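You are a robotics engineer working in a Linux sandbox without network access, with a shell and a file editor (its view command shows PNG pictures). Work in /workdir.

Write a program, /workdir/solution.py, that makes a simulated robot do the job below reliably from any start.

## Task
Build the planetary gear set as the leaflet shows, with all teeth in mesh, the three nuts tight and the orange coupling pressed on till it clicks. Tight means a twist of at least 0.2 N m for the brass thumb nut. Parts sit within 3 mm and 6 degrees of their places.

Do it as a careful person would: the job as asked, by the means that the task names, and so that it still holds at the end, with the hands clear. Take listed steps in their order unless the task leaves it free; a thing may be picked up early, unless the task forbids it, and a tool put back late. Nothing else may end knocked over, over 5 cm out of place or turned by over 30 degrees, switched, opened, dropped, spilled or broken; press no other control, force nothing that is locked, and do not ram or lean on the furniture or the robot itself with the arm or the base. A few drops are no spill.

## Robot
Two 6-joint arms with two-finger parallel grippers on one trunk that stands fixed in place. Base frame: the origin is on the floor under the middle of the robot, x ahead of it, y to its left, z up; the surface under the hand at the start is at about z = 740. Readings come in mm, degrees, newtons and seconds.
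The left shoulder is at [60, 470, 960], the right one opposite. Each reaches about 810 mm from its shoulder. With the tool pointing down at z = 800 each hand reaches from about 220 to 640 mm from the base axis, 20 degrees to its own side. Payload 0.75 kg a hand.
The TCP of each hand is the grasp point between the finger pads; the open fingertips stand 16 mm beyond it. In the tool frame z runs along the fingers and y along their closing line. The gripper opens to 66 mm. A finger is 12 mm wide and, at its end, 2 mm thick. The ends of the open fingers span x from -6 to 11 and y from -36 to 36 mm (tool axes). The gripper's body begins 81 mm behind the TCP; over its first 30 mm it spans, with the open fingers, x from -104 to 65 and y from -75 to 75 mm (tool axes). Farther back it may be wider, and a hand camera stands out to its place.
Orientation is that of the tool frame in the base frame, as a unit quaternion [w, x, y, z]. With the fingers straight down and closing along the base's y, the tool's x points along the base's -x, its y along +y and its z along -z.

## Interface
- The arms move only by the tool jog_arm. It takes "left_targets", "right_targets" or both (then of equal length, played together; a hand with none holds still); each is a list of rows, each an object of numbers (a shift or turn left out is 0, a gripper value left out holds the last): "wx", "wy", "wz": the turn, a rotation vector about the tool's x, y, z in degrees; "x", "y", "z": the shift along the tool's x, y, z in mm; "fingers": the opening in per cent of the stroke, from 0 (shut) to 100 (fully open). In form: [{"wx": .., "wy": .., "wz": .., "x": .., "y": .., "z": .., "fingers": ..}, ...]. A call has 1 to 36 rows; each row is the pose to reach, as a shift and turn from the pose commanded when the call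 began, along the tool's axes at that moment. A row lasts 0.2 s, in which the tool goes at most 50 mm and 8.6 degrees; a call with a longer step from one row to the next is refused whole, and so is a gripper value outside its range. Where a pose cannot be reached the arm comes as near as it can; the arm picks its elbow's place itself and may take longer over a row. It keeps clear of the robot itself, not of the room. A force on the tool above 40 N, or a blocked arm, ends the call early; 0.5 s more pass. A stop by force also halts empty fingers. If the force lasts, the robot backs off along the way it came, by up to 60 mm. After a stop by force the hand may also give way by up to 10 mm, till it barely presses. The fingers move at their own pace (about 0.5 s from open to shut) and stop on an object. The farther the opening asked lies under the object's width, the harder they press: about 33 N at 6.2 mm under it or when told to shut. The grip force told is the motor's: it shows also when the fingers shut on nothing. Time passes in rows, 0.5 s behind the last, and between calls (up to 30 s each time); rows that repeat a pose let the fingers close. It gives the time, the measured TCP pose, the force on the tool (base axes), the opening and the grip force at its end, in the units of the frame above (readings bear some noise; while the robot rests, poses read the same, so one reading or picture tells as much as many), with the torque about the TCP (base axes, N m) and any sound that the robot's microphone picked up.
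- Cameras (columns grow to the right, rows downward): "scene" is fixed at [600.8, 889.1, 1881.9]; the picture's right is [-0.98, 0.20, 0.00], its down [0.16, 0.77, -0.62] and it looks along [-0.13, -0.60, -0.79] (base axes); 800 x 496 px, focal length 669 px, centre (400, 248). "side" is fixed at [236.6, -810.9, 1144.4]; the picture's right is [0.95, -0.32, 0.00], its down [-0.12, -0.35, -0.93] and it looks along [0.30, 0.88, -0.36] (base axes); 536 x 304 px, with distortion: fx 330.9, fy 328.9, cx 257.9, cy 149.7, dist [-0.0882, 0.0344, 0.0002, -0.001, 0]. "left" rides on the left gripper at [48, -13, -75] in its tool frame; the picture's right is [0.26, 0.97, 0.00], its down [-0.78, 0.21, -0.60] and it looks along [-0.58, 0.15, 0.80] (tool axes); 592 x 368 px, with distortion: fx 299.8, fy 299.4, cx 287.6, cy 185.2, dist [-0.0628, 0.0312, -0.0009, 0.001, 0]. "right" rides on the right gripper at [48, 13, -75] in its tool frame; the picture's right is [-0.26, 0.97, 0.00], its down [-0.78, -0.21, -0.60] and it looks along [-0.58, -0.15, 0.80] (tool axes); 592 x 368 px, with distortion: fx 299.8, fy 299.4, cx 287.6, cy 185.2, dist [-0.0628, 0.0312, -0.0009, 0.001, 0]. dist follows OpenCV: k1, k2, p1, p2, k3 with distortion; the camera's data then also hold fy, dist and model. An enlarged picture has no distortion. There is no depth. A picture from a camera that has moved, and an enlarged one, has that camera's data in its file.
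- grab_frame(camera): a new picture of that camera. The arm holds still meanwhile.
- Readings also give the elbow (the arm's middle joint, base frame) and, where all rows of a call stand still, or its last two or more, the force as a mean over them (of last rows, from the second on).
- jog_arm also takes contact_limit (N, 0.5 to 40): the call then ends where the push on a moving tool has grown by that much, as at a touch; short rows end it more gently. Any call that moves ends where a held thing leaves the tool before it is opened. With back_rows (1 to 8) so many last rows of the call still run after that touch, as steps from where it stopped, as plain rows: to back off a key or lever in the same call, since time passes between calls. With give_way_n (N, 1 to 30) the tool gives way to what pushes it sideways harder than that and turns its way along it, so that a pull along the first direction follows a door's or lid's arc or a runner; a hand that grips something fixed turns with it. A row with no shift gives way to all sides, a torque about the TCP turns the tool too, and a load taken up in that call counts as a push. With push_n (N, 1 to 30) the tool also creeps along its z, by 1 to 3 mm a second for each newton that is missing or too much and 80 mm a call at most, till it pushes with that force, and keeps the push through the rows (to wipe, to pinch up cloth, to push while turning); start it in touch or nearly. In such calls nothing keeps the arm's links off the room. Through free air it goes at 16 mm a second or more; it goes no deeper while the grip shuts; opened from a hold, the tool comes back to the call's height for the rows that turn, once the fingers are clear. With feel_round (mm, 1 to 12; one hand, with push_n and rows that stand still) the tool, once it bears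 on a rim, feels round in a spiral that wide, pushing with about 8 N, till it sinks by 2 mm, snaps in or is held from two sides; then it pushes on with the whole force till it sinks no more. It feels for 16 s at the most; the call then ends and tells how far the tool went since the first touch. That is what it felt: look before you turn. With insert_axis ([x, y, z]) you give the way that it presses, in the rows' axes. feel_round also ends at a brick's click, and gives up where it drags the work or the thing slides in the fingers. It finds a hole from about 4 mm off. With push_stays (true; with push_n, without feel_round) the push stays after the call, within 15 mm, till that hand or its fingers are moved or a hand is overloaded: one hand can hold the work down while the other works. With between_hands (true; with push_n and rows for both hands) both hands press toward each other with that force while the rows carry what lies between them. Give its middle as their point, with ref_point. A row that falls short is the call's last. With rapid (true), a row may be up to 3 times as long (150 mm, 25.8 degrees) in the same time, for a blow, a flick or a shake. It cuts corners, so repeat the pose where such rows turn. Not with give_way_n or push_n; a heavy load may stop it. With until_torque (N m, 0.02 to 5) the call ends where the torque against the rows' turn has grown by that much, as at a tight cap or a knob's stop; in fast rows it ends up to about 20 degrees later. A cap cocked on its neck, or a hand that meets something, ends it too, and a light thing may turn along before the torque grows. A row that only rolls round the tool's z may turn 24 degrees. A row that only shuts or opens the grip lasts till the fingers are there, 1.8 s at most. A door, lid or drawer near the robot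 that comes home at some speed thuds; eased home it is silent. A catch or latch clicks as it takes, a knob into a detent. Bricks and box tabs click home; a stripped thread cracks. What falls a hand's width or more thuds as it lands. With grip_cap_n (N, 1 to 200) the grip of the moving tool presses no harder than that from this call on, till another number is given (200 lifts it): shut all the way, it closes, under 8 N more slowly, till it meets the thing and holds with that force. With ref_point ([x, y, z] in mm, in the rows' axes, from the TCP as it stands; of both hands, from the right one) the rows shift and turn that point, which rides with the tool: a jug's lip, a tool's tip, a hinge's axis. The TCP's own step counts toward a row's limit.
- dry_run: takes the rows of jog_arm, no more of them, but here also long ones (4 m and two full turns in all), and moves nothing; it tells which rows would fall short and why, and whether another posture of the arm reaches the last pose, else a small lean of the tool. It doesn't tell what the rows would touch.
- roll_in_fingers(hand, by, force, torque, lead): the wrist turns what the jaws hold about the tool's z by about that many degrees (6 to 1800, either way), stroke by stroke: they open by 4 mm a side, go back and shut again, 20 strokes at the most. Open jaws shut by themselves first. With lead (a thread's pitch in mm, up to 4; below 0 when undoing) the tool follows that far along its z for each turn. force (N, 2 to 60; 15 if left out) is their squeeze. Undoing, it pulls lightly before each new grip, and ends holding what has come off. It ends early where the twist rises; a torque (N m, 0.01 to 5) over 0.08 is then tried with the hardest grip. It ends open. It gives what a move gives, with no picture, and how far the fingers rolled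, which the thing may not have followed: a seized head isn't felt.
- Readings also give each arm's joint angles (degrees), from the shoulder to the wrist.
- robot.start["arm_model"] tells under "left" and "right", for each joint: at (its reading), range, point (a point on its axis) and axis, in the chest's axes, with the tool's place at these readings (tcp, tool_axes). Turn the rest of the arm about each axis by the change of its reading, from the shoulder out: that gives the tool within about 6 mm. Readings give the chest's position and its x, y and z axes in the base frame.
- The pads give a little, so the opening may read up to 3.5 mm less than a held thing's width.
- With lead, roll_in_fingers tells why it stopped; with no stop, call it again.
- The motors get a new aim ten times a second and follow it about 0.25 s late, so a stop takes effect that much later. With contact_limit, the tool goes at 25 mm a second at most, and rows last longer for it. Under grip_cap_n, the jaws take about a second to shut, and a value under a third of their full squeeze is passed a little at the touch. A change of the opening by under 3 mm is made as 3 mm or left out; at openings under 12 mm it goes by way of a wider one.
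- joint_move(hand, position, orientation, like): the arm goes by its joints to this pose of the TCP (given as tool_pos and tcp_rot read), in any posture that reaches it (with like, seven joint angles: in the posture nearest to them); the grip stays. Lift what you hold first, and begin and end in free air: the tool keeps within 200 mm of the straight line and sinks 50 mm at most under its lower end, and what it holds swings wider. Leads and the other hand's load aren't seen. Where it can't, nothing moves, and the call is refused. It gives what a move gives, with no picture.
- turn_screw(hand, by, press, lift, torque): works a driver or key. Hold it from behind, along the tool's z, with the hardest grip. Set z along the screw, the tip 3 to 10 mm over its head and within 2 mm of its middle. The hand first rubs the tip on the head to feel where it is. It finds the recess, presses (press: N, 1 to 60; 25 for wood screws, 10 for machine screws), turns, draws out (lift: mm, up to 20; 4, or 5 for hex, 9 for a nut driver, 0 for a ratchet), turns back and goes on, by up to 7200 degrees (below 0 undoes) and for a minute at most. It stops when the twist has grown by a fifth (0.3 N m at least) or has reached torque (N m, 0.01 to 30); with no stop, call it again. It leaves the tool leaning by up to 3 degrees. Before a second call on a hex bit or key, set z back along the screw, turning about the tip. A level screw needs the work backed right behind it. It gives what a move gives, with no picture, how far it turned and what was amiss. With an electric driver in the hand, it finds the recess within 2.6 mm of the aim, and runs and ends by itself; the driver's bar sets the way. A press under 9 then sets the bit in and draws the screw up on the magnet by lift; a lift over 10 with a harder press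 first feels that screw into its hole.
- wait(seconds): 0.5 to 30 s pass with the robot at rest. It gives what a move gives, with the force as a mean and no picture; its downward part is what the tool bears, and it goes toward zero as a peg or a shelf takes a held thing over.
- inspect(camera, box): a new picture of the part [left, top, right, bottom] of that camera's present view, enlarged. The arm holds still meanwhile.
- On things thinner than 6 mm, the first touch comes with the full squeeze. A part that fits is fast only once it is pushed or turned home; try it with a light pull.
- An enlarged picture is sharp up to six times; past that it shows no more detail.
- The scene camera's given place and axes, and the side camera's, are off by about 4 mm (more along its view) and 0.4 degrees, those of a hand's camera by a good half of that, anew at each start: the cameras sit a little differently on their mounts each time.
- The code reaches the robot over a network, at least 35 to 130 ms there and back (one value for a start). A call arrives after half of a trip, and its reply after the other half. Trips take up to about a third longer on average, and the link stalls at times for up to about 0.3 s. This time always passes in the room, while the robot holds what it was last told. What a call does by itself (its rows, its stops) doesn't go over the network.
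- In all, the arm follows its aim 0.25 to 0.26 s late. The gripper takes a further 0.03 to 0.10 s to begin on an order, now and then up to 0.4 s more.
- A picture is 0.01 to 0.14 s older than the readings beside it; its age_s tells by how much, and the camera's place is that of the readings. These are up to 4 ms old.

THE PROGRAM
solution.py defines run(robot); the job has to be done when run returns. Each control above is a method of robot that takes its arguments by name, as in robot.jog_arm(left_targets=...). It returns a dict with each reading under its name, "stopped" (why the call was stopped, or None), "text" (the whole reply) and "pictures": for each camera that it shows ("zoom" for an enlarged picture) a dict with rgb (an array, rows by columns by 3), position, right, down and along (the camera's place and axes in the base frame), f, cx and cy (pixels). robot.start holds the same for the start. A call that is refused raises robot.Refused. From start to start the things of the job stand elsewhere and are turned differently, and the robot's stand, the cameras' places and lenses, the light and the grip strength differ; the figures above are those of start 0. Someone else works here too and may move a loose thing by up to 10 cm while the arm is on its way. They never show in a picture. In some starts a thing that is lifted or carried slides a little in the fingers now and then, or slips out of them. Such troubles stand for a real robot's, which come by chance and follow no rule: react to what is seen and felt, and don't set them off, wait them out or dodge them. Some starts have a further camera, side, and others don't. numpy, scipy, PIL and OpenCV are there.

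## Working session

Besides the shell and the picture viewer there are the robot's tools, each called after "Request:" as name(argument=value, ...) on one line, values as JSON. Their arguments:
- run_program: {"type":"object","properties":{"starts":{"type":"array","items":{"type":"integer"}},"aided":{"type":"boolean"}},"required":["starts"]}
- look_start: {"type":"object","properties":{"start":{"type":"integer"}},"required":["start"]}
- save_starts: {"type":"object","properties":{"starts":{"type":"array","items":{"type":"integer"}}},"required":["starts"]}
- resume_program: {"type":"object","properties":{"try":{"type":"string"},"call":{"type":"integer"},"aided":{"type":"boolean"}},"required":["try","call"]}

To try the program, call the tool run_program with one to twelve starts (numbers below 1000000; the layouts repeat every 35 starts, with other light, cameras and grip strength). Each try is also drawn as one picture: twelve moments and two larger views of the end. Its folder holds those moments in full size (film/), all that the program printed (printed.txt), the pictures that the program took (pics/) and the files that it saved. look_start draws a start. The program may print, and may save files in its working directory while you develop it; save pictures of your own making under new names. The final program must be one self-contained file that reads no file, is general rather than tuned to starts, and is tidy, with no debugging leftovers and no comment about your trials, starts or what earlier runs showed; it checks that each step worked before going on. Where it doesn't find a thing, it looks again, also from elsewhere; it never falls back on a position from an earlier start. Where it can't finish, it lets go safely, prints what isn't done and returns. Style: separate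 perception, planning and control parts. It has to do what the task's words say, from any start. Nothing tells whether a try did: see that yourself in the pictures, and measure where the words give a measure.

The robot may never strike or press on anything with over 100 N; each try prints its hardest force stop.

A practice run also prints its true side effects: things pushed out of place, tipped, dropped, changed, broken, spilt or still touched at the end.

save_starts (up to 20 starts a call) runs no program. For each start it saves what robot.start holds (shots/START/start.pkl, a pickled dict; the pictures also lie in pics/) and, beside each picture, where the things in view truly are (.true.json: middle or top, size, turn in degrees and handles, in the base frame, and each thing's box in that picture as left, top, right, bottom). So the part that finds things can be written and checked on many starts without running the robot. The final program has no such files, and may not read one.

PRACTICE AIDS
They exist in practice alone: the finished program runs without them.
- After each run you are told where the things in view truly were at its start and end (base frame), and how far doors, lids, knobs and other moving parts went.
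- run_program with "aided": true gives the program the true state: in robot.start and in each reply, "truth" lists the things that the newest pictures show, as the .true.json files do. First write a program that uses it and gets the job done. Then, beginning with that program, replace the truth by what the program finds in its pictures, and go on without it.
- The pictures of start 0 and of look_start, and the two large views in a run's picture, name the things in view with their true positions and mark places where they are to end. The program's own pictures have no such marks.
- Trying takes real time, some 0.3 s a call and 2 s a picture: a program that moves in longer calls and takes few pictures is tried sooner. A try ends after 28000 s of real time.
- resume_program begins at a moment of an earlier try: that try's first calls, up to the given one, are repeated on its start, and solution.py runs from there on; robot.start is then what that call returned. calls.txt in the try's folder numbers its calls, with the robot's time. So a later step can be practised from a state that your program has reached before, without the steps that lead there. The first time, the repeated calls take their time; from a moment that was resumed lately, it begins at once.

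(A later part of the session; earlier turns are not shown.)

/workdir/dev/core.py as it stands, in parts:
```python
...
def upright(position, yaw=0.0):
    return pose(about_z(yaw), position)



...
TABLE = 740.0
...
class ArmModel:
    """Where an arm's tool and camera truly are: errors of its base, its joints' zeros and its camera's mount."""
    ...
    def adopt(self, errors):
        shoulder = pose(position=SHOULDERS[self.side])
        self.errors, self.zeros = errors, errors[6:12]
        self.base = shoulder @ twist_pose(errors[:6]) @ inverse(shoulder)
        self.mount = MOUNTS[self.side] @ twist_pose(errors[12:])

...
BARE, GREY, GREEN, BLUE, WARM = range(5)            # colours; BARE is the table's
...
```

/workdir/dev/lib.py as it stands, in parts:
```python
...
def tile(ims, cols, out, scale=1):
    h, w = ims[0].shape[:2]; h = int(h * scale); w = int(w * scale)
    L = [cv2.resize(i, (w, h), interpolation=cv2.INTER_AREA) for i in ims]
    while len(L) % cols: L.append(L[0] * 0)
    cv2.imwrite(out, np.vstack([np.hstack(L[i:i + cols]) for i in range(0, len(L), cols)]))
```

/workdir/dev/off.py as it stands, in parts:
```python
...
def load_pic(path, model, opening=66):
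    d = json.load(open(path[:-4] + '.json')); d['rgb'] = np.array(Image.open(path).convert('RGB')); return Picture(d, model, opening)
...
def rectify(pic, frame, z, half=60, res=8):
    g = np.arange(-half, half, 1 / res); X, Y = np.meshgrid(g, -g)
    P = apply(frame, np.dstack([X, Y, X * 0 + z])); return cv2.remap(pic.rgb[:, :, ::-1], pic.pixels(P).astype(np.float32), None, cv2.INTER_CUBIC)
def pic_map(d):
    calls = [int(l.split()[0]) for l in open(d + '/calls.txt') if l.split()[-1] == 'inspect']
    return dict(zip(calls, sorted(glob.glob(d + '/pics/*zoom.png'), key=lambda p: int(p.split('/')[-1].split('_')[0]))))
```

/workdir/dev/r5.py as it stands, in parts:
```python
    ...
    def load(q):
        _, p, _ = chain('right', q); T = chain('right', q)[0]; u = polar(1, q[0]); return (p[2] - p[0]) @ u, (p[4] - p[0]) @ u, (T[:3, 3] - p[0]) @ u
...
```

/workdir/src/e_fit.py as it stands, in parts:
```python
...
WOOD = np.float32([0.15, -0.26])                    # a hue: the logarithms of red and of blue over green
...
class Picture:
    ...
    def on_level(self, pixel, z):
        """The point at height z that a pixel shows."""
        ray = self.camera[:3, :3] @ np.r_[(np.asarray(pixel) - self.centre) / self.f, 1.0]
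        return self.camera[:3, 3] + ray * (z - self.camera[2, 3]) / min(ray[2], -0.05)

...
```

View /workdir/v/a.png

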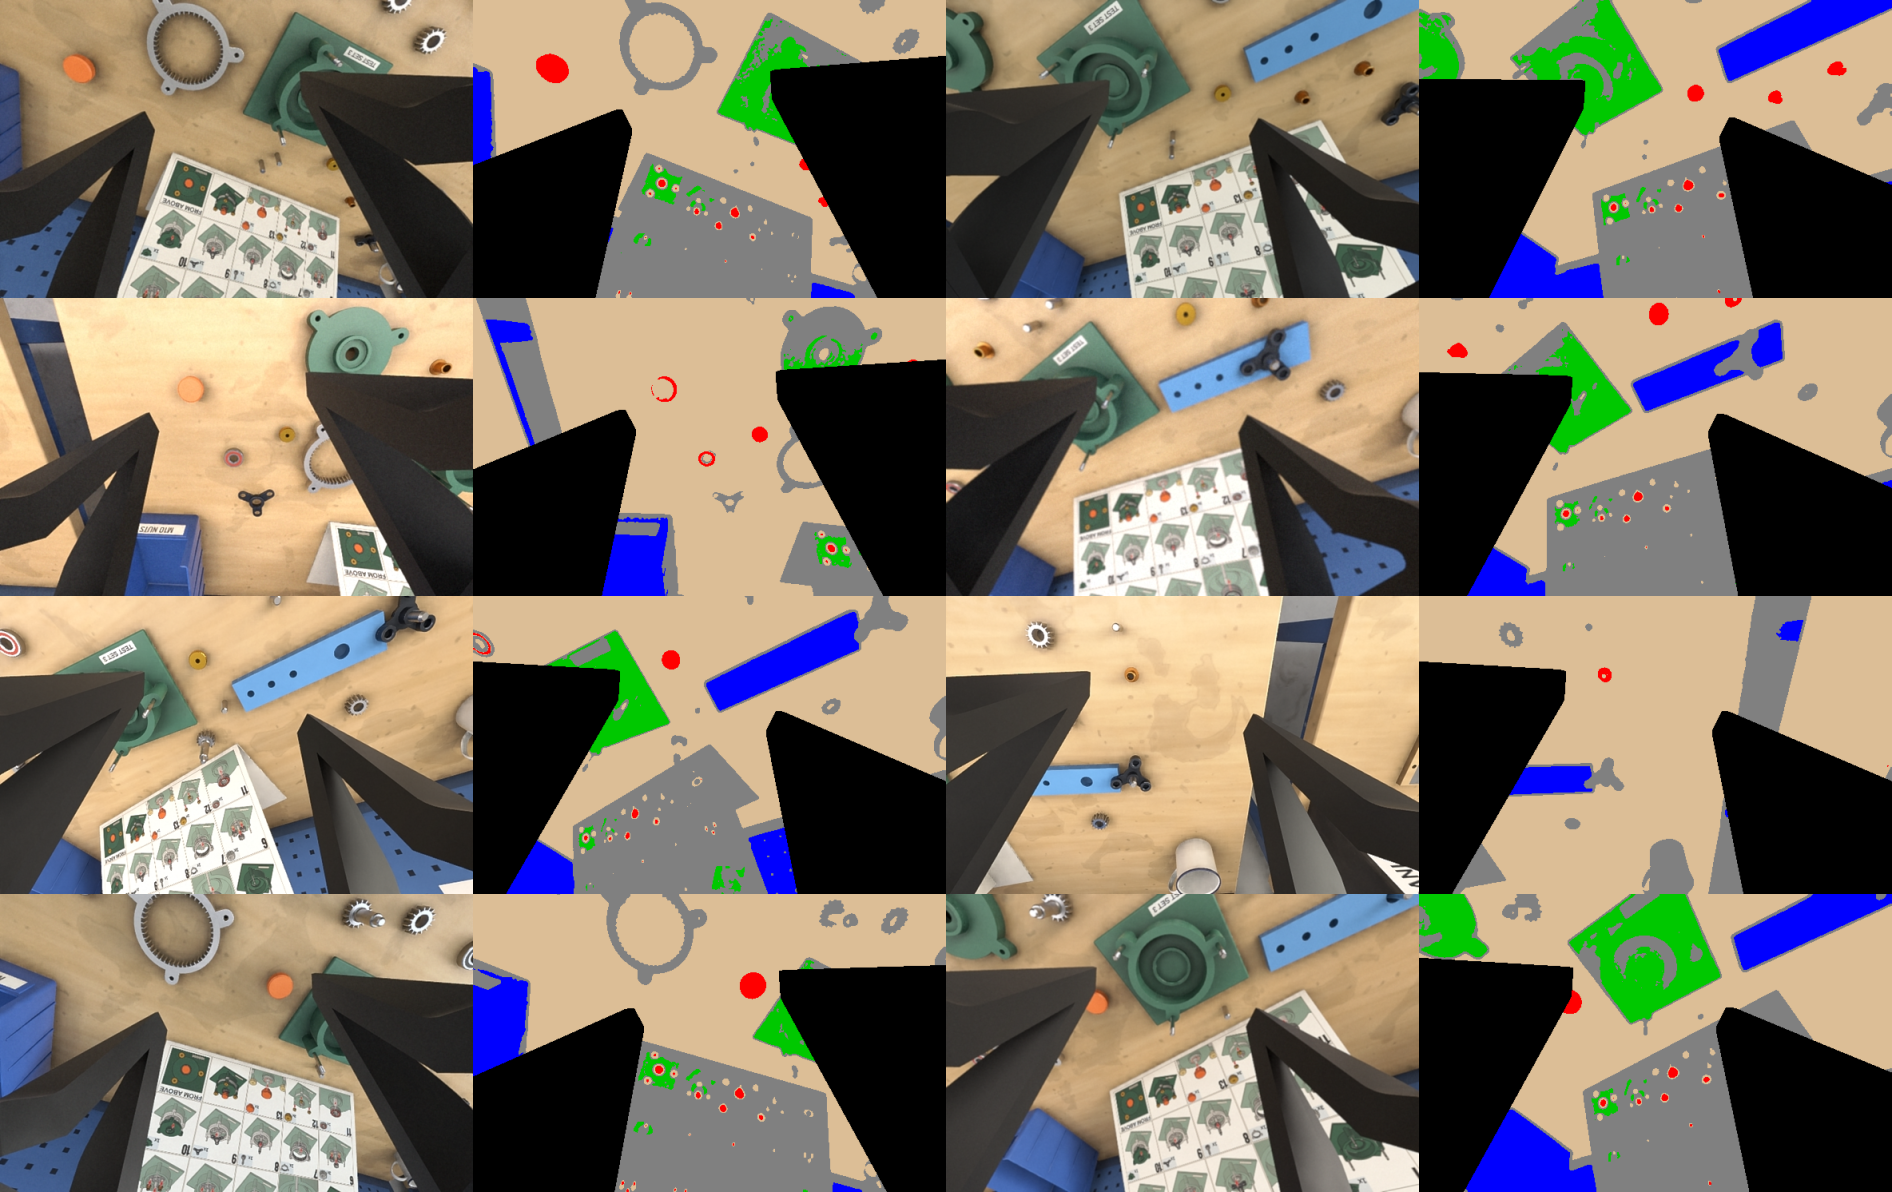

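```bash
cd /workdir; cat > dev/t3.py <<'E'
from off import *
ims = []
for k, idx in ((10, (0, 3)), (16, (2, 3)), (25, (3, 5)), (34, (0, 3))):
    d = f'/workdir/runs/036_start{k}'; st = pickle.load(open(d + '/survey.pkl', 'rb'))
    models = {s: ArmModel(s) for s in ('left', 'right')}
    for m, e in zip(models.values(), st['errors']): m.adopt(e)
    for i in idx:
        side, n = st['tiles'][i][0]; p = load_pic(pic_map(d)[n], models[side]); ims.append(p.rgb[:, :, ::-1].copy())
        hue = p.tone[..., [0, 2]] - p.tone[..., 1:2]
        wood = (np.abs(hue - WOOD).max(2) < 0.13) & (p.tone[..., 1] > 4.3); hue = hue - np.median(hue[wood], axis=0)
        a = np.linalg.norm(hue, axis=2)
        g = np.sqrt(np.mean(cv2.Sobel(p.tone, -1, 1, 0, scale=0.125) ** 2 + cv2.Sobel(p.tone, -1, 0, 1, scale=0.125) ** 2, axis=2))
        c = np.dstack([(g > 0.06) * 255, (g > 0.04) * 100 + (a > 0.11) * 100, (a > 0.15) * 255]).astype(np.uint8); c[p.fingers] = 60; ims.append(c)
tile(ims, 4, '/workdir/v/a.png', 0.8)
E
cd dev; OMP_NUM_THREADS=1 python t3.py
```

```text
(no output)
```

View /workdir/v/a.png

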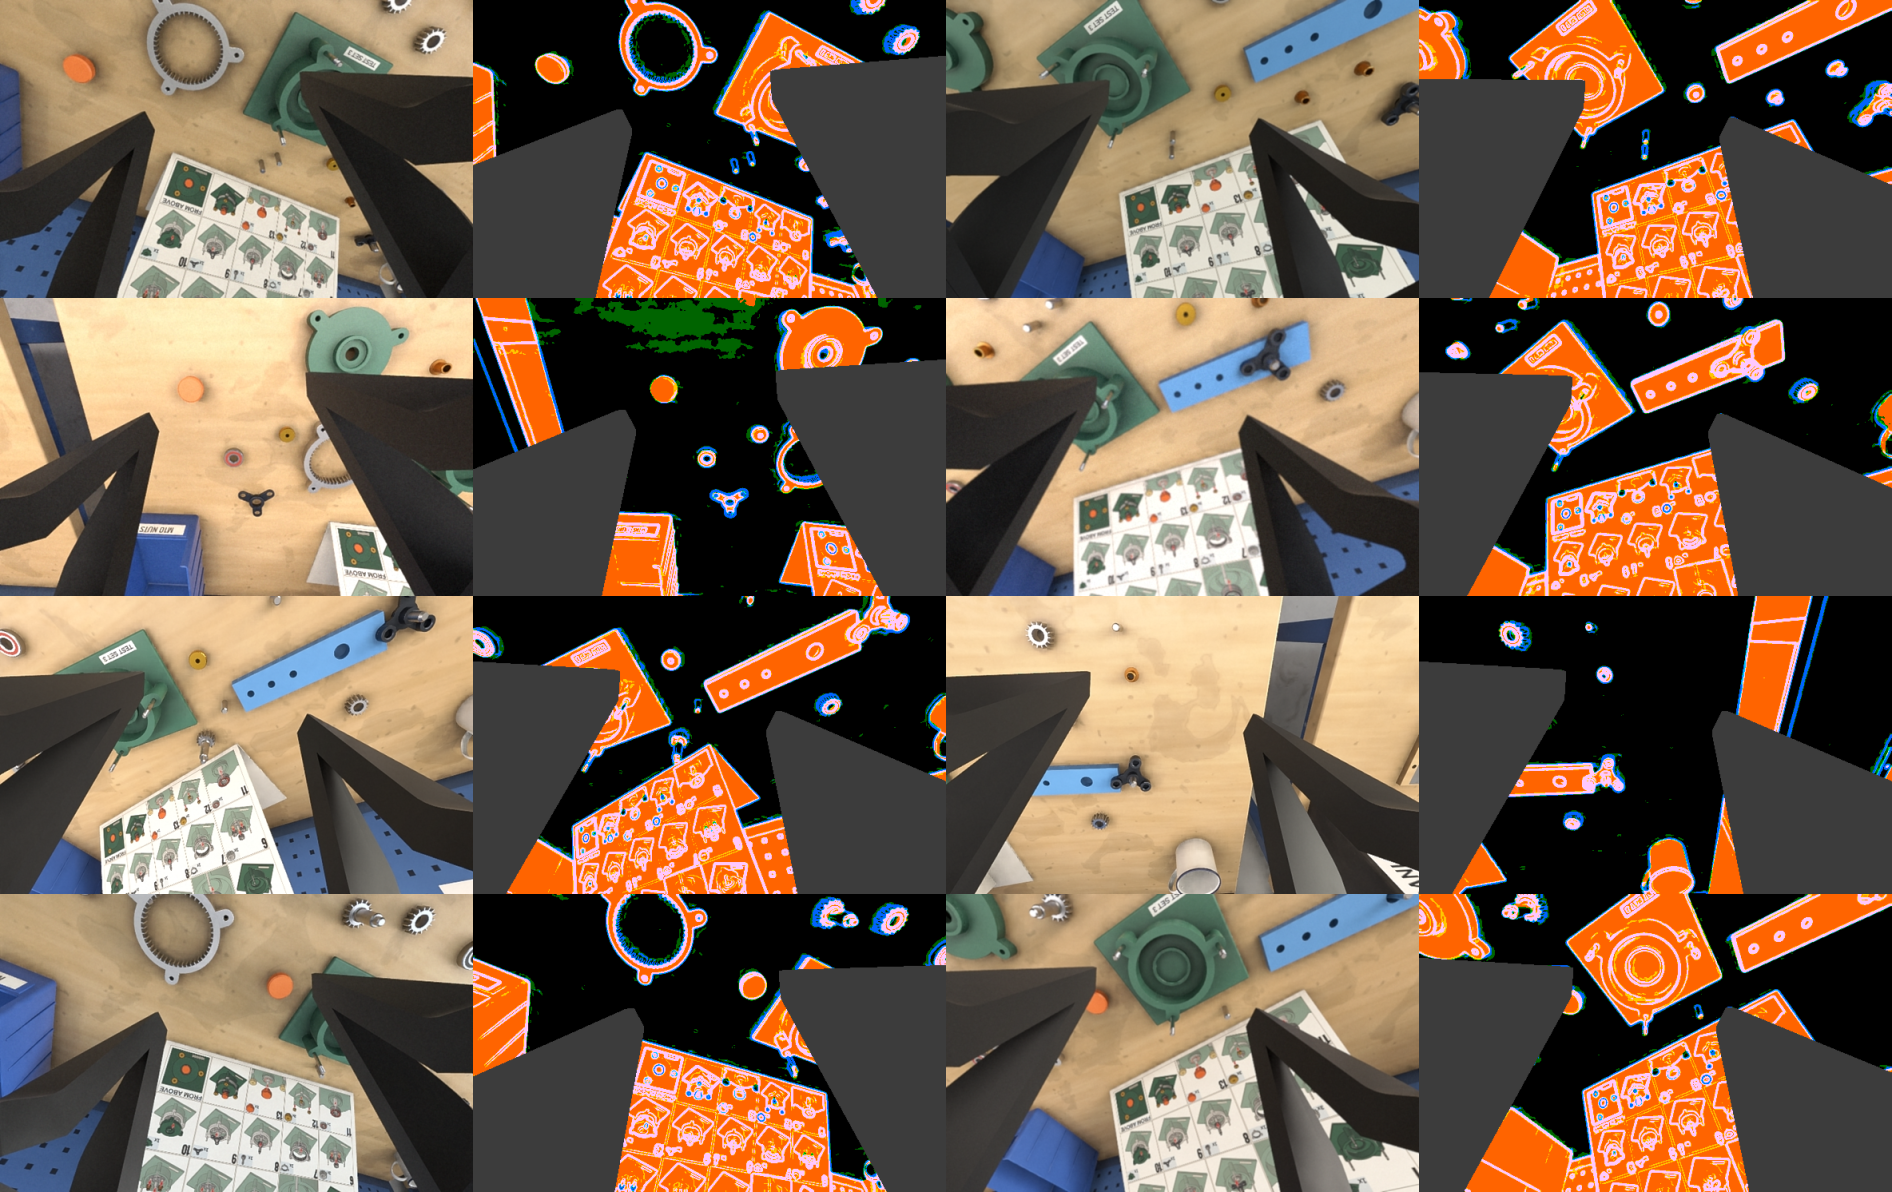

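```bash
cd /workdir; python - <<'E'
import json, numpy as np, glob
rows=[]
for i in range(35):
    T={}
    for f in glob.glob(f'shots/{i}/pics/*.true.json'):
        for t in json.load(open(f))['things']: T[(t['name'],tuple(t['centre']))]=t
    def r(n): 
        t=[t for t in T.values() if t['name']==n]
        if not t: return (0,0,0,0,0)
        c=t[0]['centre']; return (np.hypot(c[0]-60,c[1]-470),np.hypot(c[0]-60,c[1]+470),c[0],c[1],t[0]['yaw'])
    rows.append((*r('gear housing'),*r('ring gear')[:2],*r('housing cover')[:2],i,len(T)))
for r in sorted(rows): print(' '.join('%4.0f'%v for v in r))
print(set(t['name'] for t in T.values()))
E
```

```text
 511  819  505  218   93  647  681  537  564    9   16
 525  755  481  157  -93  722  633  626  479    1   16
 528  770  492  167  -87  680  652  586  510   20   16
 530  755  485  154  -90  698  642  619  496   11   16
 534  688  445  100  -95  707  547  638  433   21   16
 536  758  492  153  -92  685  655  590  506   33   16
 548  687  456   91   83  771  584  655  462   14   16
 556  749  503  134    3  686  637  654  470    7   16
 559  778  522  156   19  681  617  611  501   12   16
 561  748  506  130   89  721  674  673  499   13   16
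 565  755  514  133  163  754  611  601  508   29   16
 567  725  497  108  -87  796  524  639  441   34   16
 569  730  502  111  -89  723  626  657  460    2   16
 581  725  508  100  -18  726  575  664  429   24   16
 589  682  486   63   -1  755  605  708  409   19   16
 595  669  481   50    1  770  562  685  419   22   16
 598  670  484   49  -88  795  564  697  405   23   16
 605  670  489   44  -92  767  567  681  403    0   16
 607  611  447    3  -88  807  552  733  399    8   16
 608  740  538   95  -87  830  693  691  524   15   16
 608  642  472   23  -86  784  542  685  411   10   16
 612  683  504   49  -94  816  596  710  451    6   16
 626  688  518   43  -83  920  503  724  414   31   16
 634  709  538   54 -179  771  571  737  398    4   16
 636  650  499   10  -90  821  548  738  407   28   16
 647  627  490  -14  -91  832  546  757  349   30   16
 659  607  484  -35  -84  832  509  768  355   16   16
 662  648  516  -10  -83  823  570  793  364    5   16
 671  587  476  -56  -94  889  475  812  326   25   16
 671  660  531   -8  -95  838  579  754  453   27   16
 677  688  555    8  -90  869  600  754  461   32   16
 683  766  609   64  144  833  642  732  508   18   16
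 684  613  505  -49  -91  865  500  783  339   26   16
 685  707  573   16   94  850  591  785  397    3   16
 686  586  486  -68  -85 1061  443  885  449   17   16
{'bronze bush', 'planet carrier', 'housing cover', 'carrier top', 'planet gear', 'ring gear', 'large bearing', 'planet pin', 'sun gear shaft', 'gear housing'}
```

```bash
cd /workdir; python - <<'E'
import json, numpy as np, glob
for i in range(35):
    T={}
    for f in glob.glob(f'shots/{i}/pics/*.true.json'):
        for t in json.load(open(f))['things']: T[(t['name'],tuple(t['centre']))]=t
    for t in T.values():
        if t['tilt'] or abs(t['foot_top_z'][0]-740)>0.6: print(i,t['name'],t['tilt'],t['foot_top_z'],t['size'])
E
cat > dev/t4.py <<'E'
from off import *
for k, i in ((25, 3), (16, 3), (34,3), (10,3)):
    d = f'/workdir/runs/036_start{k}'; st = pickle.load(open(d + '/survey.pkl', 'rb'))
    models = {s: ArmModel(s) for s in ('left', 'right')}
    for m, e in zip(models.values(), st['errors']): m.adopt(e)
    side, n = st['tiles'][i][0]; p = load_pic(pic_map(d)[n], models[side])
    m = (p.colours == BLUE).astype(np.uint8); m[p.fingers] = 0; m[200:] = 0; m = cv2.morphologyEx(m, cv2.MORPH_CLOSE, np.ones((15, 15)))
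    c = max(cv2.findContours(m, cv2.RETR_EXTERNAL, cv2.CHAIN_APPROX_NONE)[0], key=cv2.contourArea)[:, 0]
    r = cv2.minAreaRect(np.float32([p.on_level(q, TABLE + 14)[:2] for q in c])); print(k, r)
    if k == 25:
        F = upright([*r[0], TABLE], r[2] if r[1][0] > r[1][1] else r[2] + 90); ims = []
        for v, j in ((3, 2), (3, 3), (5, 0), (0, 0)):
            side, n = st['tiles'][v][j]; q = load_pic(pic_map(d)[n], models[side]); ims.append(rectify(q, F, 14, 130, 3.5)[280:630])
        tile(ims, 2, '/workdir/v/a.png')
E
cd dev; OMP_NUM_THREADS=1 python t4.py
```

```text
2 planet carrier 10 [737.0, 792.0] [65.0, 72.0, 44.0]
13 planet carrier 13 [733.0, 796.0] [65.0, 72.0, 44.0]
16 planet carrier 0 [745.0, 789.0] [65.0, 72.0, 44.0]
23 planet carrier 7 [735.0, 790.0] [65.0, 72.0, 44.0]
25 planet carrier 9 [733.0, 792.0] [65.0, 72.0, 44.0]
34 planet pin 0 [744.0, 777.0] [10.0, 10.0, 33.0]
25 ((554.4946899414062, 211.873046875), (215.96435546875, 53.55345916748047), 89.95096588134766)
16 ((541.788818359375, 159.42234802246094), (160.04168701171875, 52.68686294555664), 86.08108520507812)
34 ((543.2921752929688, 317.35784912109375), (185.40171813964844, 60.915679931640625), 89.0986557006836)
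10 ((541.96484375, 311.33905029296875), (211.04409790039062, 61.394893646240234), 89.51790618896484)
```

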